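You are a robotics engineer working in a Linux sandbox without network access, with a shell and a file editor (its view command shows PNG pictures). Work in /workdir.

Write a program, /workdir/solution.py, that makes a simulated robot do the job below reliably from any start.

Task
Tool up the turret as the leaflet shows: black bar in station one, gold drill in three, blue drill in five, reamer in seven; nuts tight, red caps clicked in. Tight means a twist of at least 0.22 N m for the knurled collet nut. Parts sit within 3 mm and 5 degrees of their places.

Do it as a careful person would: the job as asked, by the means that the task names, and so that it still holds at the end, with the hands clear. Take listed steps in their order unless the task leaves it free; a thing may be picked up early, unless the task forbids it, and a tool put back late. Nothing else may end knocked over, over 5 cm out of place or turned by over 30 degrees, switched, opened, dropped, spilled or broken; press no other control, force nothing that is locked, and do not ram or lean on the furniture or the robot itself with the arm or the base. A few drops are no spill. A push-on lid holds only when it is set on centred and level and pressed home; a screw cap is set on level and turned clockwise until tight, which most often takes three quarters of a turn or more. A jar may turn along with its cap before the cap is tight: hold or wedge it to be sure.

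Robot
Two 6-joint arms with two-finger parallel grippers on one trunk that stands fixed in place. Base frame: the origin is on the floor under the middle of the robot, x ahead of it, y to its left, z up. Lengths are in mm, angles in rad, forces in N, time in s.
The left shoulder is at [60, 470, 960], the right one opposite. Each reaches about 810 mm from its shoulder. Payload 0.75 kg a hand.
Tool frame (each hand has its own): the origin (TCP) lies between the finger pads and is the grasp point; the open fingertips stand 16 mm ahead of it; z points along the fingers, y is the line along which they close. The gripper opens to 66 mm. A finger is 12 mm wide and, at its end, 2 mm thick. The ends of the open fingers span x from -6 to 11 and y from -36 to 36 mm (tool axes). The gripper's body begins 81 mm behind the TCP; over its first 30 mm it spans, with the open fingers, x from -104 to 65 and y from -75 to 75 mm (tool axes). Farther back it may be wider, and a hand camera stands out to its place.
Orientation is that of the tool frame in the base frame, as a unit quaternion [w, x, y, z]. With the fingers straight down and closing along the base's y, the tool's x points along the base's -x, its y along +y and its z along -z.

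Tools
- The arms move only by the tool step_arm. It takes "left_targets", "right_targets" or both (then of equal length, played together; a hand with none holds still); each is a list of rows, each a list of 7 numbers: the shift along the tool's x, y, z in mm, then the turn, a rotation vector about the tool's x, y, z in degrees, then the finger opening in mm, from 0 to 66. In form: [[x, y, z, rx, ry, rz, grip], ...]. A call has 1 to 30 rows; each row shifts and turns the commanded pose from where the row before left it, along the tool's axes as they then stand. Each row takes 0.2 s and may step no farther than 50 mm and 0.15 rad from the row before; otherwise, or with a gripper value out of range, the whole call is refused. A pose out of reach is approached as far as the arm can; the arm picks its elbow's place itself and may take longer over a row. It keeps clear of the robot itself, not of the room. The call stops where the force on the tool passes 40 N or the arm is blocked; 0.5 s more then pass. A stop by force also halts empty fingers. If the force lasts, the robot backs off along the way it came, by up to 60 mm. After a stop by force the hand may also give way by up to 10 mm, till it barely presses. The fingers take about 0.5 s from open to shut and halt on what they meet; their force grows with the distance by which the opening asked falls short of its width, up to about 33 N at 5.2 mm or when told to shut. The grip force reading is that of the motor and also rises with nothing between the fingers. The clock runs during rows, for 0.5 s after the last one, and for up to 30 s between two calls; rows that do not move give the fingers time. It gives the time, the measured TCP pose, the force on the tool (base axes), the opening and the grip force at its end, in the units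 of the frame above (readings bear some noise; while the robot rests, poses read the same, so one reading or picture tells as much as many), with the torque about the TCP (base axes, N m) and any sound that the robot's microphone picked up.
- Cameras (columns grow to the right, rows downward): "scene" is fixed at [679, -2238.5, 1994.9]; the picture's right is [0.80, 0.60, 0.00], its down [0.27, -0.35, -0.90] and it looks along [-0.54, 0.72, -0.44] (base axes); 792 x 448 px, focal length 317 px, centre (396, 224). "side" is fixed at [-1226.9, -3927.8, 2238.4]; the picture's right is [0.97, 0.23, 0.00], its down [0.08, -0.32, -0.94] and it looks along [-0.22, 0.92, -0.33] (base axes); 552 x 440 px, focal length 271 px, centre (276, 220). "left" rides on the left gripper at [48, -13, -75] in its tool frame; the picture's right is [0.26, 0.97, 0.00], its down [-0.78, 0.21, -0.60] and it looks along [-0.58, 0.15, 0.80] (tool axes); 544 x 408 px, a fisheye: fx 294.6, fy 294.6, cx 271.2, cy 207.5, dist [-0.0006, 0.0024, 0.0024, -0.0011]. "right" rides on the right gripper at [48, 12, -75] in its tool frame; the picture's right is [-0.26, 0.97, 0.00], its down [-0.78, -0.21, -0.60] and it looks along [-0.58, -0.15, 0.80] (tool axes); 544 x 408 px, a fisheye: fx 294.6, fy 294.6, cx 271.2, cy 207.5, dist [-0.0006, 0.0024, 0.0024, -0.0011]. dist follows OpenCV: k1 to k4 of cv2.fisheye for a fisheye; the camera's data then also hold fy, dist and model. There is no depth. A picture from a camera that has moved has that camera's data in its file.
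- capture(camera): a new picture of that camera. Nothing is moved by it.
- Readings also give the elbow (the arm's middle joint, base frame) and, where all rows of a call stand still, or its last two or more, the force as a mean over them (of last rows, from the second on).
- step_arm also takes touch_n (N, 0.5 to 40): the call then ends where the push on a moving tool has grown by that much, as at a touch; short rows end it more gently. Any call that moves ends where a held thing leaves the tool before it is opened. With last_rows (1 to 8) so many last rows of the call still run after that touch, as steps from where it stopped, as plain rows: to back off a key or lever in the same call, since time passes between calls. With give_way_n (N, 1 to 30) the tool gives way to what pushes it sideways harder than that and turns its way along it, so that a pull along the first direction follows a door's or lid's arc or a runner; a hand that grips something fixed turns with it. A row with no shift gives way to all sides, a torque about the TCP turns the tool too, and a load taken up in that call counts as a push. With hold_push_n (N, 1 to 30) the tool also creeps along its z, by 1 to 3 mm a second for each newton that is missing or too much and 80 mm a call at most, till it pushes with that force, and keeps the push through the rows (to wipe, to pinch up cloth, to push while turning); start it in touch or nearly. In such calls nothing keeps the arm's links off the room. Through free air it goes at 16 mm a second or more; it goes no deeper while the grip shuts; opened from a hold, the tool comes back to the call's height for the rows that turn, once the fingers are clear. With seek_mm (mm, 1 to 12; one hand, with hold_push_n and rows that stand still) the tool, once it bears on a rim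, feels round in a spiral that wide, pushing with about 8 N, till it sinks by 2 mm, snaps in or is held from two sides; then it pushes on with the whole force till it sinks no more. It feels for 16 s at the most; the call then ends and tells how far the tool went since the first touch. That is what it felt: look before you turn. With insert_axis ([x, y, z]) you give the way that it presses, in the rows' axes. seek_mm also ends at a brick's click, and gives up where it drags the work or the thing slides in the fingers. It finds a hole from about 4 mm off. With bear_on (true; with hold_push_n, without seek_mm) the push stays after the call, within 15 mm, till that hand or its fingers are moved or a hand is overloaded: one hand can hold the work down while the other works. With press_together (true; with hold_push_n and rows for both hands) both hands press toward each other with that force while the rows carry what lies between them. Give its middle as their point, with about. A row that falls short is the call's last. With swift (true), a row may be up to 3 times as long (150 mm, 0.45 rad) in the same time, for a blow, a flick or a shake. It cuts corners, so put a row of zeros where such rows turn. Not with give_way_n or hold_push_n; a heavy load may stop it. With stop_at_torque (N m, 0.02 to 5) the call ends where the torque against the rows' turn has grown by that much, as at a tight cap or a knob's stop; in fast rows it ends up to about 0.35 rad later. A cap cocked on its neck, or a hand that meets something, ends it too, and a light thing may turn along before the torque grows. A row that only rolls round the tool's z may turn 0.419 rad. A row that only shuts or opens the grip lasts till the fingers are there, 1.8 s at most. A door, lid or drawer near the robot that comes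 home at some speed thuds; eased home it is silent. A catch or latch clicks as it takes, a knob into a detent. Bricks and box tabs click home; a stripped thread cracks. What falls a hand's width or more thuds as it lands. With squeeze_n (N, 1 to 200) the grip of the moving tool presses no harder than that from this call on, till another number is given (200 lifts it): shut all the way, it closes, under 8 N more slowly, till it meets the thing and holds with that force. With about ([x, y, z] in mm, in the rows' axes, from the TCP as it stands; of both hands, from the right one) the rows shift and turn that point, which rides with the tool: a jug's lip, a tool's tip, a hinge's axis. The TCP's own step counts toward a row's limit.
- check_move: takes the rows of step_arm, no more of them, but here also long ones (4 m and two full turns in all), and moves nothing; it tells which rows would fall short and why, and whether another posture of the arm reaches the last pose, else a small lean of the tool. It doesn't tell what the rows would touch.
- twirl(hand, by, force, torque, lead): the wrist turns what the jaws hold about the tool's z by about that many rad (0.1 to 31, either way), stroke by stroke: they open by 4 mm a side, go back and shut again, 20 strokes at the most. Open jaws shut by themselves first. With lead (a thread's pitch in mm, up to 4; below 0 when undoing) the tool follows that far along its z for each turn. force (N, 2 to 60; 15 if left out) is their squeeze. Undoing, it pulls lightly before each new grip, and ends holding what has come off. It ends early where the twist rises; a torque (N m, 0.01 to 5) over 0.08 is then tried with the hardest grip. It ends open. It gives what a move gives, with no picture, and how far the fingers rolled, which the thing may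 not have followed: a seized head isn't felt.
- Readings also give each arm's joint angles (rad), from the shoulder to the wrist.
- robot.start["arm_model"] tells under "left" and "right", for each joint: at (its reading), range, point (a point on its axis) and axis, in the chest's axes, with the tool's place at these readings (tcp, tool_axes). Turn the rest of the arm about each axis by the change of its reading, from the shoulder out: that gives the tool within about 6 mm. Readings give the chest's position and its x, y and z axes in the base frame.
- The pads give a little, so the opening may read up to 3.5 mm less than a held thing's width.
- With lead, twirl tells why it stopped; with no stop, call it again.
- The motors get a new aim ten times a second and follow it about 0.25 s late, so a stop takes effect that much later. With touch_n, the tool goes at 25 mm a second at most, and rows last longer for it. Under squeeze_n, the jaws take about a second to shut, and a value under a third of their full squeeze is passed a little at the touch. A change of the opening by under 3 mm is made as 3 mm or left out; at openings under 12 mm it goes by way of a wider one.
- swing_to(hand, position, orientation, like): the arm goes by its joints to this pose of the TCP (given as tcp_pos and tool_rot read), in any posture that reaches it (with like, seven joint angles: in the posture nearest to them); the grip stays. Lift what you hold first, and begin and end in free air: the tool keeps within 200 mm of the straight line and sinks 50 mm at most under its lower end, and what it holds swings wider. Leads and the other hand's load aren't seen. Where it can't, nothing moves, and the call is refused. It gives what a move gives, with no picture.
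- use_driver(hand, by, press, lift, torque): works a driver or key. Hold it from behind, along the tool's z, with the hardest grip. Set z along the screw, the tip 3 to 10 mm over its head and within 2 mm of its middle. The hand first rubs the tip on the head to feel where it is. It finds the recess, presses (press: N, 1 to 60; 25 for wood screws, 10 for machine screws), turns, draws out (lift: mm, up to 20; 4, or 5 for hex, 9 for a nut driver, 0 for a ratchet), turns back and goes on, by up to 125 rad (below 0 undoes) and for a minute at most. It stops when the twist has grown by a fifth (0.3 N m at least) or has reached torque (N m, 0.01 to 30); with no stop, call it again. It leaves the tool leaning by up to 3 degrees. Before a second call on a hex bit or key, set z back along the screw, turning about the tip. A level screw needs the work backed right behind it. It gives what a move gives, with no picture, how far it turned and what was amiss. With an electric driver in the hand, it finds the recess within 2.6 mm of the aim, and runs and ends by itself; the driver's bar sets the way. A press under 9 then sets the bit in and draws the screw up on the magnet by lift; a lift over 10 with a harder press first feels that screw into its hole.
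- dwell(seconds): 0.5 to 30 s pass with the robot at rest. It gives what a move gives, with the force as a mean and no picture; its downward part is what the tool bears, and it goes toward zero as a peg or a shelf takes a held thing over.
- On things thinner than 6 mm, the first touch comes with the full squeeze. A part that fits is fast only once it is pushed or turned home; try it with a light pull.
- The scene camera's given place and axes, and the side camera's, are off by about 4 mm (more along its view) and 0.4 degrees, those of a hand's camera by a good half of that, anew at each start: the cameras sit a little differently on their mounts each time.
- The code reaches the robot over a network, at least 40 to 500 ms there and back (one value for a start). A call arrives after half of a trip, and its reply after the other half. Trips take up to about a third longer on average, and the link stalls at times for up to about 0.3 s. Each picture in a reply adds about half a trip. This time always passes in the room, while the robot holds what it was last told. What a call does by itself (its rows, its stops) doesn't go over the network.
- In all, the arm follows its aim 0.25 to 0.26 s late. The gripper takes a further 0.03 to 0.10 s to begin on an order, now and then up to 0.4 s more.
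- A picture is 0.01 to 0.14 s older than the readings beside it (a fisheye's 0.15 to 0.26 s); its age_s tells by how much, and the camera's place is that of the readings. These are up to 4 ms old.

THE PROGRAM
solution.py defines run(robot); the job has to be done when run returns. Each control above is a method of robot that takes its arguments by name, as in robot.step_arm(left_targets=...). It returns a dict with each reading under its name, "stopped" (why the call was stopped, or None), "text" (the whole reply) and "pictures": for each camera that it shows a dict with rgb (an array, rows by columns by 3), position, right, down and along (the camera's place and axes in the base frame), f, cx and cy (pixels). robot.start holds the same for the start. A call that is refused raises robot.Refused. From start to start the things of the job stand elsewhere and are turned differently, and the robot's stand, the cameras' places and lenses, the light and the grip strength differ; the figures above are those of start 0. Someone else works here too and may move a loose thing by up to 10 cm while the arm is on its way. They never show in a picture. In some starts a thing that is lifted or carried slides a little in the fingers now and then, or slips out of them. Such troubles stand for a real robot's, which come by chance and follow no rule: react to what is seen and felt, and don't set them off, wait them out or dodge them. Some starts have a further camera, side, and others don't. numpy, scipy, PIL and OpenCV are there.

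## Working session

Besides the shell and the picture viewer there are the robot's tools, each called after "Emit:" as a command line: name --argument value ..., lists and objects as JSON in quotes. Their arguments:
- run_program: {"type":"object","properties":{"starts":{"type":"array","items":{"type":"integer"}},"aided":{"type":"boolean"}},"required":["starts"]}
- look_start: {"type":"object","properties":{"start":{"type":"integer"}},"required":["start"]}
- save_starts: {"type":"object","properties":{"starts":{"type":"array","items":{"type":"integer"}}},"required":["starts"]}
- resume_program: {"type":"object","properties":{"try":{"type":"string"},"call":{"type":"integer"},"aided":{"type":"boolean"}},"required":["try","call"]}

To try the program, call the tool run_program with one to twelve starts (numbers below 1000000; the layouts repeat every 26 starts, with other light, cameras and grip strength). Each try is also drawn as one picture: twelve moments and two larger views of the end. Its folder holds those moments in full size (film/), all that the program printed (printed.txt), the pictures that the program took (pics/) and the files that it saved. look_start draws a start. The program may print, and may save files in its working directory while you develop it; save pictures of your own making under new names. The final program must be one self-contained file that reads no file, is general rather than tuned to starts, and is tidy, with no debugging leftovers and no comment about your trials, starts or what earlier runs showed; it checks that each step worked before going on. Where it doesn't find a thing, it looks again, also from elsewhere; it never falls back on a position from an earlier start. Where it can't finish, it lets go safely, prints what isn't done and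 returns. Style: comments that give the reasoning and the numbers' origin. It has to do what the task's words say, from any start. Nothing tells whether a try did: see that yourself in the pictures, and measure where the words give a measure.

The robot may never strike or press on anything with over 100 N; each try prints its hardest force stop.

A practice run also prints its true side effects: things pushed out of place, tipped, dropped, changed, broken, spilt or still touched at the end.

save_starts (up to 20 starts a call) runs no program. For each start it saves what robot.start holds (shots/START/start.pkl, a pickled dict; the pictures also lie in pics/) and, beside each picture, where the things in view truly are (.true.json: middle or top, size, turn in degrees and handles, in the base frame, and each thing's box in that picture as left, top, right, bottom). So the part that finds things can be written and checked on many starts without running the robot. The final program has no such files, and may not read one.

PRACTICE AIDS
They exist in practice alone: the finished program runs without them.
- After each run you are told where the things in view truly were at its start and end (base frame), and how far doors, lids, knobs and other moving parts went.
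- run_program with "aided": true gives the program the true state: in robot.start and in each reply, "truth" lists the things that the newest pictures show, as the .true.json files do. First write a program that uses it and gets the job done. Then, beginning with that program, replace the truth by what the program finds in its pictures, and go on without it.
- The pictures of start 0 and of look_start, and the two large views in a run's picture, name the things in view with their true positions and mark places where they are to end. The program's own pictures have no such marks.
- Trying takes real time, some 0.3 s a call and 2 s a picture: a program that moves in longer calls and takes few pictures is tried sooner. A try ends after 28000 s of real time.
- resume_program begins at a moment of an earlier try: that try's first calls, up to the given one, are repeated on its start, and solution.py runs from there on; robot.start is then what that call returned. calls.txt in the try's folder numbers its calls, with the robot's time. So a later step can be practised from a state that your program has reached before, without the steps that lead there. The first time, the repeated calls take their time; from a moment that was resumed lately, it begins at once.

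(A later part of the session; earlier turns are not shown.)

```bash
cd /workdir && wc -l src/*.py && cat build.py && cat src/a_geom.py src/b_vision.py
```

```text
  254 src/a_geom.py
  238 src/b_vision.py
  218 src/c_bench.py
  112 src/d_parts.py
   84 src/e_room.py
  197 src/f_rig.py
  269 src/g_find.py
  186 src/h_eyes.py
  211 src/i_plan.py
 1769 total
import glob,sys
def source(extra=()):
    return ''.join(open(f).read() for f in sorted(glob.glob('/workdir/src/*.py'))+list(extra))
if __name__=='__main__':
    open('/workdir/solution.py','w').write(source(sys.argv[1:]))
import math
from functools import cached_property, lru_cache

import cv2
import numpy as np
from scipy.spatial.transform import Rotation

# Lengths are in mm and angles in rad, in the robot's base frame, unless a name says otherwise.
HANDS = ("left", "right")
OTHER = {"left": "right", "right": "left"}
UP = np.array([0.0, 0.0, 1.0])
DEG = math.pi / 180


# ---------------------------------------------------------------------------------- geometry
def norm(v):
    return math.sqrt(float(np.dot(v, v)))


def unit(v):
    return np.asarray(v, float) / (norm(v) + 1e-12)


def cross(a, b):
    a, b = np.asarray(a), np.asarray(b)
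    return np.stack([a[..., 1] * b[..., 2] - a[..., 2] * b[..., 1],
                     a[..., 2] * b[..., 0] - a[..., 0] * b[..., 2],
                     a[..., 0] * b[..., 1] - a[..., 1] * b[..., 0]], -1)


def wrap(a):
    return (a + math.pi) % (2 * math.pi) - math.pi


def angle_between(a, b):
    return math.atan2(norm(cross(a, b)), float(np.dot(a, b)))


def turn(w):
    """The rotation matrix of a rotation vector."""
    return cv2.Rodrigues(np.asarray(w, float))[0]


def turn_of(R):
    return Rotation.from_matrix(R).as_rotvec()


def turn_onto(a, b):
    """The least rotation that takes direction a to direction b."""
    axis = cross(a, b)
    return turn((unit(axis) if norm(axis) > 1e-9 else across(a)[0]) * angle_between(a, b))


def about_z(a):
    c, s = math.cos(a), math.sin(a)
    return np.array([[c, -s, 0], [s, c, 0], [0, 0, 1.0]])


def about_y(a):
    c, s = math.cos(a), math.sin(a)
    return np.array([[c, 0, s], [0, 1.0, 0], [-s, 0, c]])


def across(axis):
    """Two unit vectors square to the axis and to each other."""
    u = unit(cross(UP if abs(axis[2]) < 0.9 else [0, 1.0, 0], axis))
    return u, cross(axis, u)


def heading(v):
    return math.atan2(v[1], v[0])


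def flat(a):
    return np.array([math.cos(a), math.sin(a), 0.0])


class Pose:
    """A rigid frame: p is its origin, the columns of R are its axes."""

    def __init__(self, p, R=None):
        self.p = np.array(p, float)
        self.R = np.eye(3) if R is None else R

    def __matmul__(self, other):
        return Pose(self.p + self.R @ other.p, self.R @ other.R)

    def __call__(self, points):
        return np.asarray(points, float) @ self.R.T + self.p

    def inv(self):
        return Pose(-self.R.T @ self.p, self.R.T)

    def shifted(self, d):
        return Pose(self.p + d, self.R)

    def nudged(self, step):
        """Shifted by step[:3] and turned about its own origin by the rotation vector step[3:]."""
        return Pose(self.p + step[:3], turn(step[3:]) @ self.R)

    def turned(self, R, centre):
        return Pose(centre + R @ (self.p - centre), R @ self.R)

    def step_to(self, other):
        return np.r_[other.p - self.p, turn_of(other.R @ self.R.T)]


def aimed(towards, lean):
    """Tool axes with the fingers down, leaning so that they point towards that heading.

    The fingers close level. With a lean above 0 the camera is under the hand.
    """
    return about_z(towards) @ about_y(-lean) @ np.diag([-1.0, 1.0, -1.0])


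# -------------------------------------------------------------------------------- kinematics
# The links of robot.start["arm_model"], folded back to zero joint angles: a shoulder, an offset
# elbow and a wrist whose three axes meet. The arms are mirror images, hence the sign.
UPPER_ARM = np.array([59.6, 0.0, 300.0])
FOREARM, WRIST_TO_TCP = 300.0, 199.7
MIRROR = {"left": -1, "right": 1}
SHOULDER = {"left": np.array([60.0, 470.0, 960.0]), "right": np.array([60.0, -470.0, 960.0])}
REAL_JOINTS = [0, 1, 3, 4, 5, 6]  # the third of the seven readings is no joint
# The joints' ranges less a reserve; the elbow and the wrist are also kept from going straight,
# where small moves of the tool need large ones of the joints.
JOINT_LOW = np.array([-1.9, -1.7, 0.40, -2.9, 0.20, -2.97])
JOINT_HIGH = np.array([1.9, 1.18, 2.95, 2.9, 2.14, 2.97])


def links(hand, q):
    """The tool's pose, the joints' places (shoulder, elbow, wrist) and their six axes."""
    s = MIRROR[hand]
    R1 = about_z(s * q[0])
    R2 = R1 @ about_y(q[1])
    R3 = R2 @ about_y(q[2])
    R4 = R3 @ about_z(s * q[3])
    R6 = R4 @ about_y(q[4]) @ about_z(s * q[5])
    elbow = SHOULDER[hand] + R2 @ UPPER_ARM
    wrist = elbow + R3[:, 2] * FOREARM
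    axes = np.array([s * UP, R1[:, 1], R1[:, 1], s * R3[:, 2], R4[:, 1], s * R6[:, 2]])
    return Pose(wrist + R6[:, 2] * WRIST_TO_TCP, R6), np.array([SHOULDER[hand], elbow, wrist]), axes


def forward(hand, q):
    return links(hand, q)[0]


def jacobian(hand, q, point=None):
    """Shift of the point (the TCP if none is given) and turn of the tool for each joint."""
    tool, places, axes = links(hand, q)
    lever = (tool.p if point is None else point) - places[[0, 0, 1, 2, 2, 2]]
    return np.hstack([cross(axes, lever), axes]).T


def inverse(hand, pose):
    """The joint angles for a tool pose, elbow up and wrist bent down; None if it is too far."""
    s = MIRROR[hand]
    w = pose.p - pose.R[:, 2] * WRIST_TO_TCP - SHOULDER[hand]
    upper, offset = norm(UPPER_ARM), math.atan2(UPPER_ARM[0], UPPER_ARM[2])
    c = (w @ w - upper ** 2 - FOREARM ** 2) / (2 * upper * FOREARM)
    if abs(c) > 1:
        return None
    bend = math.acos(c)
    swing = heading(w)
    lift = (math.atan2(math.hypot(w[0], w[1]), w[2]) - offset
            - math.atan2(FOREARM * math.sin(bend), upper + FOREARM * c))
    M = (about_z(swing) @ about_y(lift + bend + offset)).T @ pose.R
    return np.array([s * swing, lift, bend + offset, s * math.atan2(M[1, 2], M[0, 2]),
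                     math.acos(max(-1.0, min(1.0, M[2, 2]))), s * math.atan2(M[2, 1], -M[2, 0])])


def joint_room(q):
    """How far the nearest joint is from the end of its usable range; below 0 outside it."""
    return -1.0 if q is None else float(min((q - JOINT_LOW).min(), (JOINT_HIGH - q).min()))


# ------------------------------------------------------------------------------------ solids
class Prism:
    """An upright convex prism; corners go counter-clockwise in the frame of the pose."""

    def __init__(self, name, pose, corners, low, high):
        self.name, self.pose, self.low, self.high = name, pose, low, high
        self.corners = np.asarray(corners, float)
        sides = np.roll(self.corners, -1, 0) - self.corners
        out = np.c_[sides[:, 1], -sides[:, 0], np.zeros(len(sides))]
        out /= np.linalg.norm(out, axis=1)[:, None]
        self.normals = np.vstack([out, UP, -UP]) @ pose.R.T
        self.offsets = np.r_[(out[:, :2] * self.corners).sum(1), high, -low] + self.normals @ pose.p
        middle = self.corners.mean(0)
        self.centre = pose([*middle, (low + high) / 2])
        self.reach = math.hypot(np.linalg.norm(self.corners - middle, axis=1).max(), (high - low) / 2)

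    def distance(self, points):
        d = points @ self.normals.T - self.offsets
        side, top = d[..., :-2].max(-1), d[..., -2:].max(-1)
        return np.where((side > 0) & (top > 0), np.hypot(side, top), np.maximum(side, top))

    def hides(self, eye, points, grow=0.0):
        """Whether the line from the eye to each point passes through the solid."""
        gap = self.offsets + grow - self.normals @ eye
        rate = (points - eye) @ self.normals.T
        t = gap / np.where(np.abs(rate) < 1e-9, 1e-9, rate)
        enter = np.where(rate < 0, t, 0).max(-1)
        leave = np.where(rate >= 0, t, 1).min(-1)
        return np.maximum(enter, 0) < np.minimum(leave, 1)


class Rod:
    """A cylinder from the foot along the axis."""

    def __init__(self, name, foot, axis, length, radius):
        self.name, self.foot, self.axis, self.length, self.radius = name, foot, axis, length, radius
        self.centre = foot + axis * length / 2
        self.reach = math.hypot(radius, length / 2)

    def distance(self, points):
        d = points - self.centre
        along = d @ self.axis
        side = np.sqrt(np.maximum((d * d).sum(-1) - along ** 2, 0)) - self.radius
        end = np.abs(along) - self.length / 2
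        return np.where((side > 0) & (end > 0), np.hypot(side, end), np.maximum(side, end))

    def hides(self, eye, points, grow=0.0):
        e, d = eye - self.centre, points - eye
        e_along, d_along = e @ self.axis, d @ self.axis
        d_along = np.where(np.abs(d_along) < 1e-9, 1e-9, d_along)
        a = np.maximum((d * d).sum(-1) - d_along ** 2, 1e-9)
        b = d @ e - d_along * e_along
        disc = b * b - a * (e @ e - e_along ** 2 - (self.radius + grow) ** 2)
        root = np.sqrt(np.maximum(disc, 0))
        half = self.length / 2 + grow
        t1, t2 = (-half - e_along) / d_along, (half - e_along) / d_along
        enter = np.maximum(np.maximum((-b - root) / a, np.minimum(t1, t2)), 0)
        leave = np.minimum(np.minimum((-b + root) / a, np.maximum(t1, t2)), 1)
        return (disc > 0) & (enter < leave)


def rectangle(x0, x1, y0, y1):
    return [(x0, y0), (x1, y0), (x1, y1), (x0, y1)]


def hidden(solids, eye, points, grow=0.0):
    out = np.zeros(points.shape[:-1], bool)
    if out.size == 0:
        return out
    cloud = points.reshape(-1, 3)
    middle = cloud.mean(0)
    spread = np.sqrt(((cloud - middle) ** 2).sum(1).max())
    sight = middle - eye
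    for solid in solids:
        t = min(1.0, max(0.0, (solid.centre - eye) @ sight / (sight @ sight)))
        if norm(eye + t * sight - solid.centre) < solid.reach + spread + 2 * abs(grow):
            out |= solid.hides(eye, points, grow)
    return out


# ------------------------------------------------------------------------------------ camera
# Where each camera is meant to sit on its hand: the figures of the robot's description, with one
# more digit from the pictures' own data.
MOUNTS = {hand: Pose([47.75, 12.65 * s, -74.5], Rotation.from_matrix(np.array(
    [[-0.2567 * s, 0.9665, 0], [-0.7751, -0.2060 * s, -0.5972], [-0.5773, -0.1532 * s, 0.8020]]).T).as_matrix())
    for hand, s in MIRROR.items()}


class Lens:
    """OpenCV's fisheye model, in the camera's own axes (right, down, along)."""

    def __init__(self, picture):
        self.f = np.array([picture["f"], picture.get("fy", picture["f"])], float)
        self.c = np.array([picture["cx"], picture["cy"]], float)
        self.k = [float(k) for k in picture["dist"]]
        self.height, self.width = picture["rgb"].shape[:2]

    def _stretch(self, theta):
        t, k = theta * theta, self.k
        return 1 + t * (k[0] + t * (k[1] + t * (k[2] + t * k[3])))

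    def project(self, points):
        r = np.hypot(points[..., 0], points[..., 1]) + 1e-9
        theta = np.arctan2(r, points[..., 2])
        scale = theta * self._stretch(np.minimum(theta, 1.3)) / r
        return points[..., :2] * scale[..., None] * self.f + self.c

    def rays(self, pixels):
        d = (np.asarray(pixels, float) - self.c) / self.f
        bent = np.hypot(d[..., 0], d[..., 1]) + 1e-9
        theta = bent / self._stretch(bent / self._stretch(bent))
        return np.concatenate([d * (np.sin(theta) / bent)[..., None], np.cos(theta)[..., None]], -1)


def sample(image, pixels, how=cv2.INTER_LINEAR):
    """The image's values at an array of pixel places; 0 outside it."""
    places = np.ascontiguousarray(pixels, np.float32).reshape(-1, 2)
    count = len(places)
    padded = np.zeros((count // 1024 + 1, 1024, 2), np.float32)
    padded.reshape(-1, 2)[:count] = np.clip(places, -1e4, 1e4)
    values = cv2.remap(image, padded, None, how).reshape(padded.size // 2, -1)[:count]
    return values.reshape(pixels.shape[:-1] + image.shape[2:])


# One finger as convex pieces (blade, knuckle, foot), in tool axes with y counted outward from the
# jaw. Triangulated from the hand cameras' pictures, with the opening as the base line.
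TIP_BACK, TIP_FRONT, TIP_OUTER = np.array([(-1.1, 0, 16.3), (8.7, 0.05, 16.4), (8.55, 1.7, 16.8)])
BLADE_HEEL, BLADE_RIDGE = np.array([(-27.4, 7.3, -54.8), (14.0, 14.3, -11.2)])
FINGER_PIECES = [
    np.array([TIP_BACK, TIP_FRONT, TIP_OUTER, BLADE_HEEL, BLADE_RIDGE, (-24, 20, -55), (18, 5.5, -41), (20, 27, -41.5)]),
    np.array([(17.5 + 10 * math.cos(a), y, -49.5 + 10 * math.sin(a)) for y in (6.3, 26.8) for a in np.arange(12) / 1.9]),
    np.array([(x, y, z) for x, z in ((-27, -55), (22, -55), (26, -72), (-20, -78)) for y in (7, 29)], float)]


def finger_points(points, side, opening):
    return (points + [0, opening / 2, 0]) * [1, side, 1]


class View:
    """A hand camera's picture, with the camera's true pose as well as it is known."""

    def __init__(self, hand, picture, q, opening):
        self.hand, self.q, self.opening = hand, q, opening
        self.lens = Lens(picture)
        self.rgb = np.ascontiguousarray(picture["rgb"][..., :3], np.uint8)
        self.camera = self.tool = self.free = None
        self.blockers = []  # the other arm and the load, which hide what is behind them
        self.anchored = False

    @property
    def image(self):
        return smoothed(self)

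    def place(self, camera, mount):
        self.camera, self.tool = camera, camera @ mount.inv()

    def mask_fingers(self, mount, margin=4):
        """Marks as free the pixels that show neither a finger nor the lens's dark rim."""
        lens = self.lens
        free = np.zeros((lens.height, lens.width), np.uint8)
        cv2.circle(free, (round(lens.c[0]), round(lens.c[1])), round(1.04 * lens.f[0]), 1, -1)
        share = np.linspace(0, 1, 7)[:, None, None, None]
        for side in (-1, 1):
            for piece in FINGER_PIECES:
                corners = mount.inv()(finger_points(piece, side, self.opening))
                # Straight edges bow in a fisheye, so points along them go into the outline too.
                cloud = (corners[:, None] * share + corners[None] * (1 - share)).reshape(-1, 3)
                cv2.fillConvexPoly(free, cv2.convexHull(np.round(lens.project(cloud)).astype(np.int32)), 0)
        disc = cv2.getStructuringElement(cv2.MORPH_ELLIPSE, (2 * margin + 1, 2 * margin + 1))
        self.free = cv2.erode(free, disc, borderValue=0)

    def project(self, points, camera=None):
        camera = camera or self.camera
        return self.lens.project((np.asarray(points, float) - camera.p) @ camera.R)

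    def shows(self, points):
        return sample(self.free, self.project(points), cv2.INTER_NEAREST) > 0

    def on_level(self, pixels, z):
        rays = self.lens.rays(pixels) @ self.camera.R.T
        return self.camera.p + rays * ((z - self.camera.p[2]) / np.minimum(rays[..., 2], -1e-3))[..., None]


@lru_cache(maxsize=24)
def smoothed(view):
    """The picture without its grain. The root curve keeps edges between dark things in play."""
    return cv2.GaussianBlur(np.float32(255 * (np.arange(256) / 255) ** 0.75)[view.rgb], (0, 0), 0.7)


# ------------------------------------------------------------------------------ edge fitting
class Edges:
    """Points on a model's edges.

    way is the edge's direction; side leads from the edge into the darker surface, and is zero
    where either side may be the darker one.
    """

    def __init__(self, points, way, side=None):
        self.points, self.way = np.asarray(points, float), np.asarray(way, float)
        self.side = np.zeros_like(self.points) if side is None else np.asarray(side, float)

    def __len__(self):
        return len(self.points)

    def __getitem__(self, keep):
        return Edges(self.points[keep], self.way[keep], self.side[keep])

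    def moved(self, pose):
        return Edges(pose(self.points), self.way @ pose.R.T, self.side @ pose.R.T)

    @staticmethod
    def joined(many):
        return Edges(*(np.vstack([np.zeros((0, 3))] + [getattr(e, name) for e in many])
                       for name in ("points", "way", "side")))

    @staticmethod
    def line(a, b, spacing, side=(0, 0, 0)):
        a, b = np.asarray(a, float), np.asarray(b, float)
        n = max(2, round(norm(b - a) / spacing))
        share = (np.arange(n)[:, None] + 0.5) / n
        return Edges(a + share * (b - a), np.tile(unit(b - a), (n, 1)), np.tile(side, (n, 1)))

    @staticmethod
    def circle(centre, radius, count, dark_inside=0, axis=UP):
        u, v = across(axis)
        a = np.arange(count)[:, None] * 2 * math.pi / count
        out = np.cos(a) * u + np.sin(a) * v
        return Edges(centre + radius * out, np.cos(a) * v - np.sin(a) * u, -dark_inside * out)


def finger_edges(opening):
    """The edges of the fingers that stand out against what lies behind: end, back and ridge."""
    lines = []
    for side in (-1, 1):
        inside = finger_points(np.array([4.0, 5.0, -7.0]), side, opening)
        for a, b, first, last in ((TIP_BACK, TIP_FRONT, 0.15, 0.85), (TIP_BACK, BLADE_HEEL, 0.03, 0.75),
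                                  (TIP_OUTER, BLADE_RIDGE, 0.05, 0.95)):
            a, b = finger_points(a + np.outer([first, last], b - a), side, opening)
            lines.append(Edges.line(a, b, 1.0, inside - (a + b) / 2))
    return Edges.joined(lines)


def edge_frames(view, camera, edges):
    """Each point's pixel, the edge's normal there, and the shift along that normal for each mm."""
    pixels = view.project(edges.points, camera)
    slope = (view.project(edges.points[:, None] + 0.05 * np.eye(3), camera) - pixels[:, None]) / 0.05
    way = np.einsum("nk,nkd->nd", edges.way, slope)
    way /= np.linalg.norm(way, axis=1)[:, None] + 1e-9
    normal = np.c_[-way[:, 1], way[:, 0]]
    return pixels, normal, np.einsum("nkd,nd->nk", slope, normal)


def find_edges(view, camera, edges, reach, masked=True):
    """Looks across each model edge for the picture's edge, up to reach pixels each way.

    Returns its offset in pixels, a weight from 0 to 1, the pixels for each mm that the point
    moves, and whether the point could be looked at.
    """
    pixels, normal, gain = edge_frames(view, camera, edges)
    steps = np.arange(-math.ceil(reach) - 2, math.ceil(reach) + 3, dtype=float)
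    places = pixels[:, None] + steps[:, None] * normal[:, None]
    along = np.c_[normal[:, 1], -normal[:, 0]][:, None]
    profile = sum(sample(view.image, places + k * along) for k in (-1.0, 0.0, 1.0)) / 3
    change = (profile[:, 2:] - profile[:, :-2]) / 2
    strength = np.sqrt((change ** 2).mean(2))
    darker = np.sign((edges.side * gain).sum(1))[:, None]
    strength = np.where(darker * change.mean(2) > 0, 0, strength)
    free = view.free if masked else np.ones_like(view.free)
    clear = sample(free, places[:, 1:-1], cv2.INTER_NEAREST) > 0
    before, middle, after = strength[:, :-2], strength[:, 1:-1], strength[:, 2:]
    peak = (middle >= before) & (middle > after) & clear[:, 1:-1]
    # The root keeps a strong stray edge from outbidding the near one.
    merit = np.where(peak, np.sqrt(middle) * np.exp(-0.5 * (steps[2:-2] / (0.7 * reach)) ** 2), 0)
    rows, best = np.arange(len(pixels)), merit.argmax(1)
    a, b, c = before[rows, best], middle[rows, best], after[rows, best]
    offset = steps[2:-2][best] + np.clip(0.5 * (a - c) / np.minimum(a - 2 * b + c, -1e-6), -0.5, 0.5)
    seen = clear[:, clear.shape[1] // 2]
    # Grain gives slopes of up to 1.5 levels a pixel; from 7.5 on an edge counts in full.
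    weight = np.clip((b - 1.5) / 6, 0, 1) * (merit[rows, best] > 0) * seen
    return offset, weight, gain, seen


EDGE_NOISE = 1.0  # pixels; more than one point's scatter, as neighbours share their errors


def robust_step(rows, offset, weight, scale, prior, prior_step):
    """Least squares for rows @ step = offset with a prior, far points counting less and less.

    Returns the step, and the information matrix and vector that the edges alone give.
    """
    step = np.zeros(rows.shape[1])
    for width in (2 * scale, scale, scale):
        w = weight / (1 + ((offset - rows @ step) / width) ** 2) ** 2 / EDGE_NOISE ** 2
        information, vector = (rows.T * w) @ rows, (rows.T * w) @ offset
        step = np.linalg.solve(information + prior, vector + prior @ prior_step)
    return step, information, vector


def agreement(offset, weight, seen):
    """The share of the points in view that lie on an edge of the picture."""
    return float((np.minimum(2 * weight, 1) * np.exp(-0.5 * (offset / 0.9) ** 2)).sum() / max(seen.sum(), 1))


def fit_camera(view, camera, doubt, edges, reaches, start=None, masked=True):
    """Moves the camera till the edges fall on those of its picture.

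    Returns the pose, the edges' information about it, their agreement and how many were in view.
    """
    prior, fitted = np.linalg.inv(doubt), start or camera
    for reach in reaches:
        offset, weight, gain, seen = find_edges(view, fitted, edges, reach, masked)
        rows = -np.hstack([gain, cross(edges.points - fitted.p, gain)])
        step, information, vector = robust_step(rows, offset, weight, 0.4 * reach, prior, fitted.step_to(camera))
        fitted = fitted.nudged(step)
    pull = vector - information @ step
    return fitted, (information, pull), agreement(offset - rows @ step, weight, seen), int(seen.sum())
```

```bash
cd /workdir && cat src/c_bench.py src/d_parts.py
```

```text
# ------------------------------------------------------------------------------- the fixtures
# Measured from calibrated hand camera pictures, in the bench's frame: its origin is on the table
# under the turret's middle, and station one lies towards -x.
TURRET_TOP, TURRET_APOTHEM, STATION_CIRCLE, STATION_RADIUS = 62.0, 116.1, 83.0, 10.25
HUB_RADIUS, HUB_TOP = 32.6, 65.3
OCTAGON = [TURRET_APOTHEM / math.cos(math.pi / 8) * flat((k + 0.5) * math.pi / 4)[:2] for k in range(8)]
# name: outline, top, holes, their radius
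RACKS = {
    "holder rack": (rectangle(-45.3, 115.3, 164.8, 325.4), 43.6,
                    [(x, y) for x in (-5.1, 74.8) for y in (204.8, 284.7)], 10.8),
    "small rack": (rectangle(-137.1, -12.7, -414.4, -165.5), 22.0,
                   [(x, y) for x in (-44.4, -106.2) for y in (-196.7, -258.5, -320.3, -382.1)], 10.65),
    "tool rack": (rectangle(32.3, 87.8, -385.2, -164.5), 33.0, [], 0.0)}
TOOL_SLOTS = [np.array([60.0, y, 5.0]) for y in (-192.5, -247.5, -302.5, -357.5)]
TABLE = rectangle(-215, 480, -595, 595)
LEAFLET_WIDTH, LEAFLET_DEPTH, LEAFLET_HEIGHT = 420.0, 193.0, 265.0


def station(number):
    """The middle of a station's mouth; they count counter-clockwise from the front."""
    return TURRET_TOP * UP - STATION_CIRCLE * flat((number - 1) * math.pi / 4)


def fixture_solids(bench):
    return [Prism("turret", bench, OCTAGON, 0, TURRET_TOP),
            Prism("turret base", bench, rectangle(-100, 100, -100, 100), 0, 10),
            Rod("hub", bench(UP * TURRET_TOP), UP, HUB_TOP - TURRET_TOP, HUB_RADIUS)
            ] + [Prism(name, bench, rack[0], 0, rack[1]) for name, rack in RACKS.items()]


def room_solids(bench, leaflet):
    """The bench with all that stands on and round it; leaflet is the middle of its front edge."""
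    half, slope = LEAFLET_WIDTH / 2, math.hypot(LEAFLET_DEPTH, LEAFLET_HEIGHT)
    sheet = bench @ leaflet @ Pose(np.zeros(3), about_y(math.atan2(LEAFLET_DEPTH, LEAFLET_HEIGHT)))
    return fixture_solids(bench) + [
        Prism("leaflet", sheet, rectangle(-2, 30, -half, half), 0, slope),
        Prism("leaflet base", bench @ leaflet, rectangle(0, LEAFLET_DEPTH, -half, half), 0, 4),
        Prism("table", bench, TABLE, -60, 0),
        Prism("tool chest", bench, rectangle(-50, 500, 625, 1400), -700, 235)]


def outline(corners, z, bright_inside):
    lines = []
    for a, b in zip(corners, np.roll(corners, -1, 0)):
        way = unit([*(b - np.asarray(a)), 0])
        lines.append(Edges.line([*a, z] + 3 * way, [*b, z] - 3 * way, 6, bright_inside * cross(way, UP)))
    return Edges.joined(lines)


@lru_cache(maxsize=None)
def fixture_edges(filled):
    """The fixtures' sharp edges, without the mouths of the stations that are filled."""
    edges = [outline(OCTAGON, TURRET_TOP, 0), Edges.circle(UP * HUB_TOP, HUB_RADIUS, 36, 1)]
    edges += [Edges.circle(station(n), STATION_RADIUS, 18, 1) for n in range(1, 9) if n not in filled]
    for corners, top, holes, radius in RACKS.values():
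        edges.append(outline(corners, top, 1))
        edges += [Edges.circle(np.array([*hole, top]), radius, 12, 1) for hole in holes]
    return Edges.joined(edges)


def visible_fixture_edges(view, bench, filled, solids):
    edges = fixture_edges(tuple(sorted(filled))).moved(bench)
    eye = view.camera.p
    # The hub's near rim lies between two dark faces; only its far half is an edge of the picture.
    on_hub = np.abs(edges.points[:, 2] - bench.p[2] - HUB_TOP) < 0.5
    edges = edges[~(on_hub & (((eye - edges.points) * edges.side).sum(1) < 0))]
    edges = edges[view.shows(edges.points)]
    lifted = edges.points + 0.6 * UP
    return edges[~hidden(fixture_solids(bench), eye, lifted) & ~hidden(solids, eye, lifted, 2.0)]


def find_turret(view, top):
    """Looks for the ring of black station mouths, as it would lie on the level z = top.

    Returns the pixels of the mouths, their station numbers and the ring's middle; or None.
    """
    size = 1.5
    xs, ys = np.arange(150, 850, size), np.arange(-450, 450, size)
    grid = np.stack([*np.meshgrid(xs, ys, indexing="ij"), np.full((len(xs), len(ys)), top)], -1)
    pixels = view.project(grid)
    grey = sample(view.image, pixels).max(-1)
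    free = sample(view.free, pixels, cv2.INTER_NEAREST)
    # Closing with a disc wider than a mouth gives the brightness of the steel round it.
    around = cv2.morphologyEx(grey, cv2.MORPH_CLOSE, cv2.getStructuringElement(cv2.MORPH_ELLIPSE, (23, 23)))
    _, _, boxes, centres = cv2.connectedComponentsWithStats(((grey < 0.6 * around) & (free > 0)).astype(np.uint8))
    area = boxes[:, 4] * size ** 2 / (math.pi * STATION_RADIUS ** 2)
    fill, aspect = boxes[:, 4] / np.maximum(boxes[:, 2] * boxes[:, 3], 1), boxes[:, 2] / np.maximum(boxes[:, 3], 1)
    keep = (area > 0.5) & (area < 1.7) & (fill > 0.65) & (aspect > 0.65) & (aspect < 1.55)
    spots = np.c_[xs[0] + centres[keep, 1] * size, ys[0] + centres[keep, 0] * size] @ [1, 1j]
    ring = np.array([station(n)[:2] @ [1, 1j] for n in range(1, 9)])
    best = None
    for a in spots:
        for b in spots:
            for n in range(8):
                # Two spots taken as the next but one stations fix the ring's size and turn. The
                # camera's pose is some degrees off as yet, so both may be off too.
                scale = (b - a) / (ring[(n + 2) % 8] - ring[n])
                if not 0.85 < abs(scale) < 1.18 or abs(np.angle(scale)) > math.pi / 8:
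                    continue
                middle = a - scale * ring[n]
                gaps = np.abs(middle + scale * ring[:, None] - spots)
                hit = gaps.min(1) < 9
                merit = hit.sum() - gaps.min(1)[hit].mean() / 9
                if hit.sum() >= 5 and (best is None or merit > best[0]):
                    best = merit, spots[gaps.argmin(1)[hit]], np.flatnonzero(hit) + 1, middle
    if best is None:
        return None
    _, found, numbers, middle = best
    points = np.c_[found.real, found.imag, np.full(len(found), top)]
    return view.project(points), numbers, np.array([middle.real, middle.imag, top])


# -------------------------------------------------------------------------------- calibration
def spread(mm, degrees):
    return np.r_[np.broadcast_to(mm, 3), np.broadcast_to(degrees, 3) * DEG]


class Calibration:
    """Where hands, cameras and bench truly are, from every picture that shows the fixtures.

    The readings come from the motors. What they are off by is, to about 0.1 degrees and 0.3 mm,
    a fixed angle at each joint. Each arm thus has 18 unknowns: six joint offsets, the camera's
    place on its mount and the arm's on the trunk. The bench has four: its place and its turn.
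    """

    ARM_DOUBT = np.r_[np.array([1.5, 1.0, 1.0, 4.0, 3.0, 4.0]) * DEG, spread([2, 2, 3], 0.3), spread(2.0, 0.3)]
    BENCH_DOUBT = np.array([500, 500, 30, 0.3])
    PICTURE_DOUBT = np.diag(spread(0.5, 0.12) ** 2)  # play in the joints, steps of their encoders

    def __init__(self, mounts):
        self.given_mounts = mounts
        self.guess = np.zeros(40)
        self.x = np.zeros(40)
        self.prior = np.diag(np.r_[self.ARM_DOUBT, self.ARM_DOUBT, self.BENCH_DOUBT] ** -2.0)
        self.doubt = np.linalg.inv(self.prior)
        self.sightings = []
        self.mount_sightings = []

    def arm(self, hand):
        return self.x[18 * HANDS.index(hand):][:18]

    @property
    def bench(self):
        return Pose(self.x[36:39], about_z(self.x[39]))

    def put_bench(self, origin):
        self.x[36:39] = self.guess[36:39] = origin

    def mount(self, hand):
        return self.given_mounts[hand].nudged(self.arm(hand)[6:12])

    def trunk(self, hand):
        error = self.arm(hand)[12:]
        return Pose(error[:3]) @ Pose(np.zeros(3)).turned(turn(error[3:]), SHOULDER[hand])

    def tool(self, hand, q):
        """The tool's true pose at these joint readings."""
        return self.trunk(hand) @ forward(hand, q + self.arm(hand)[:6])

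    def camera(self, hand, q):
        """The camera's true pose, and how it moves against the bench with each unknown."""
        tool, mount, trunk = self.tool(hand, q), self.mount(hand), self.trunk(hand)
        camera = tool @ mount
        J = np.zeros((6, 40))
        own = J[:, 18 * HANDS.index(hand):][:, :18]
        own[:, :6] = jacobian(hand, q + self.arm(hand)[:6], trunk.inv()(camera.p))
        own[:3, 6:9] = own[3:, 9:12] = tool.R
        own[:, 12:] = np.eye(6)
        own[:3, 15:] = cross(np.eye(3), camera.p - SHOULDER[hand]).T
        J[:3, 36:39] = -np.eye(3)
        J[:, 39] = -np.r_[cross(UP, camera.p - self.x[36:39]), UP]
        return camera, J

    def predict(self, hand, q):
        camera, J = self.camera(hand, q)
        return camera, J @ self.doubt @ J.T + self.PICTURE_DOUBT

    def add(self, hand, q, camera, information, pull):
        """Takes in a camera pose that was fitted to the fixtures."""
        # Without its prior the fit would have ended here; a picture's own errors cap its weight.
        camera = camera.nudged(np.linalg.solve(information + np.diag(spread(30, 6) ** -2), pull))
        information = information @ np.linalg.inv(np.eye(6) + self.PICTURE_DOUBT @ information)
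        self.sightings.append((hand, q, self.bench.inv() @ camera, information))
        # The first pictures were taken from all over; of the later ones the newest are enough.
        del self.sightings[40:-60]
        self.solve(4 if len(self.sightings) < 8 else 1)

    def add_mount(self, hand, mount, information):
        """Takes in a place of the camera that was fitted to the fingers."""
        floor = np.diag(spread(0.4, 0.3) ** 2)
        information = information @ np.linalg.inv(np.eye(6) + floor @ information)
        self.mount_sightings.append((hand, mount, information))
        self.solve(1)

    def solve(self, rounds):
        for _ in range(rounds):
            A, b = self.prior.copy(), self.prior @ (self.guess - self.x)
            bench = self.bench
            for hand, q, seen, information in self.sightings:
                camera, J = self.camera(hand, q)
                miss = camera.step_to(bench @ seen)
                # A picture that was fitted wrongly must not drag the others along.
                weight = 1.0 if len(self.sightings) < 8 else 1 / (1 + miss @ information @ miss / 25)
                A += weight * J.T @ information @ J
                b += weight * J.T @ information @ miss
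            for hand, mount, information in self.mount_sightings:
                at = slice(18 * HANDS.index(hand) + 6, 18 * HANDS.index(hand) + 12)
                A[at, at] += information
                b[at] += information @ self.mount(hand).step_to(mount)
            self.doubt = np.linalg.inv(A)
            self.x = self.x + self.doubt @ b

    def joints(self, hand, tool):
        """The joint readings at which the tool truly has this pose; None if it is too far."""
        q = inverse(hand, self.trunk(hand).inv() @ tool)
        return None if q is None else q - self.arm(hand)[:6]


# ---------------------------------------------------------------------------------- the parts
class Kind:
    """A turned part. Its own frame has the origin at the foot and z along the axis.

    sections lists, from the foot up, each one's top, its radius at the bottom and at the top.
    """

    def __init__(self, name, colour, sections, bore, grips, coloured_from=0.0):
        self.name, self.colour, self.coloured_from, self.bore, self.grips = name, colour, coloured_from, bore, grips
        tops = [top for top, _, _ in sections]
        self.sections = [(low, *section) for low, section in zip([0.0] + tops, sections)]
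        self.length = tops[-1]
        self.radius = max(r for _, _, r in sections)

    def radius_at(self, z):
        low, top, first, last = next((s for s in self.sections if z <= s[1]), self.sections[-1])
        return first + (last - first) * (z - low) / (top - low)

    def rods(self, pose):
        return [Rod(self.name, pose(UP * low), pose.R[:, 2], top - low, max(first, last))
                for low, top, first, last in self.sections]

    @cached_property
    def balls(self):
        out = []
        for low, top, first, last in self.sections:
            size = min(6.0, (top - low) / 2)
            ring = max(first, last) - size
            for z in np.linspace(low + size, top - size, math.ceil((top - low) / (1.6 * size))):
                out += [(*(ring * flat(a))[:2], z, size)
                        for a in np.linspace(0, 2 * math.pi, 1 + round(4.5 * ring / size), endpoint=False)]
        return np.array(out)

    @cached_property
    def core(self):
        """Points that lie inside the outline from any side."""
        return np.array([UP * z + 0.55 * self.radius_at(z) * flat(1.7 * k)
                         for k, z in enumerate(np.linspace(self.coloured_from + 3, self.length - 3, 40))])

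    def lying_axis(self, towards):
        """The axis of the part as it lies on its side, with its top end towards that heading."""
        slants = np.arange(50, 111) * DEG
        heights = [self.resting(about_y(a)[:, 2], np.zeros(3))(UP * self.balance)[2] for a in slants]
        return about_z(towards) @ about_y(slants[np.argmin(heights)])[:, 2]

    @cached_property
    def balance(self):
        """The height of its centre of mass."""
        return np.average([(low + top) / 2 for low, top, _, _ in self.sections],
                          weights=[(top - low) * (first + last) ** 2 for low, top, first, last in self.sections])

    def resting(self, axis, place):
        """The pose with this axis that has the middle over the place and the lowest point on its level."""
        R = about_z(heading(axis)) @ about_y(angle_between(UP, axis))
        lowest = min(z * R[2, 2] - r * abs(R[2, 0]) for low, top, first, last in self.sections
                     for z, r in ((low, first), (top, last)))
        return Pose(place - R[:, 2] * [1, 1, 0] * self.length / 2 - UP * lowest, R)

    def edges(self, pose, eye, spacing=2.0):
        """The rims and the outline as they show from the eye, in the base frame."""
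        eye = pose.inv()(eye)
        found = []
        for i, (low, top, first, last) in enumerate(self.sections):
            below = self.sections[i - 1][3] if i else 0.0
            above = self.sections[i + 1][2:] if i + 1 < len(self.sections) else (0.0, 0.0)
            # A rim shows where the part steps in, or where a chamfer begins.
            for z, r, next_r in ((low, first, below), (top, last, min(above))):
                if r > next_r + 1:
                    found.append(Edges.circle(UP * z, r, round(2 * math.pi * r / spacing)))
            # Where the line of sight grazes the section, be it a cylinder or a cone.
            grazing = (first + (last - first) * (eye[2] - low) / (top - low)) / (norm(eye[:2]) + 1e-9)
            if abs(grazing) < 0.95 and top - low > 4:
                for side in (-1, 1):
                    out = flat(heading(eye) + side * math.acos(grazing))
                    found.append(Edges.line(first * out + UP * (low + 1), last * out + UP * (top - 1), spacing))
        if self.bore and eye[2] > self.length:
            found.append(Edges.circle(UP * self.length, self.bore, round(2 * math.pi * self.bore / spacing), 1))
        edges = Edges.joined(found)
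        body = [Rod(self.name, UP * low, UP, top - low, min(first, last)) for low, top, first, last in self.sections]
        on_bore = edges.side.any(1)
        return edges[on_bore | ~hidden(body, eye, edges.points, -0.15)].moved(pose)


BORING_HOLDER = Kind("boring holder", "black", [(36.5, 9.75, 9.75), (70, 22.8, 22.8)], 9.9, [54], coloured_from=36.5)
COLLET_HOLDER = Kind("collet holder", "steel", [(36.5, 9.75, 9.75), (53.8, 23, 23), (75.5, 15.9, 15.9)], 12.9, [65, 48])
SLEEVE = Kind("reducing sleeve", "brass", [(29, 9.5, 9.5), (39, 15, 15)], 6.2, [38.5])
COLLET = Kind("spring collet", "steel", [(28, 9.3, 12), (36.3, 12, 12), (38, 12, 10.7)], 6.2, [36])
NUT = Kind("collet nut", "black", [(25.8, 21, 21)], 8.9, [15])
CAP = Kind("red cap", "red", [(14.5, 9.0, 9.4), (26, 15.2, 15.2), (27.6, 15.2, 13.5)], 0, [25.5])
GOLD_DRILL = Kind("gold drill", "brass", [(112, 6, 6)], 0, [52, 74])
BLACK_BAR = Kind("black bar", "black", [(98, 6, 6)], 0, [52, 70])
REAMER = Kind("reamer", "steel", [(102, 6, 6)], 0, [52, 74])
BLUE_DRILL = Kind("blue drill", "blue", [(80, 6, 6)], 0, [52, 68])
TOOLS = [GOLD_DRILL, BLACK_BAR, REAMER, BLUE_DRILL]
KIT = 4 * [CAP] + 2 * [COLLET_HOLDER, COLLET, NUT, BORING_HOLDER, SLEEVE] + TOOLS


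class Part:
    def __init__(self, kind, pose):
        self.kind = kind
        self.pose = pose  # None while it is held or lost
        self.grasp = None  # its pose in the frame of the tool that holds it
        self.step = None  # the step of the job that it has been fitted in

    @property
    def middle(self):
        return self.pose(UP * self.kind.length / 2)

    def solids(self, pose=None):
        return self.kind.rods(pose or self.pose)
```

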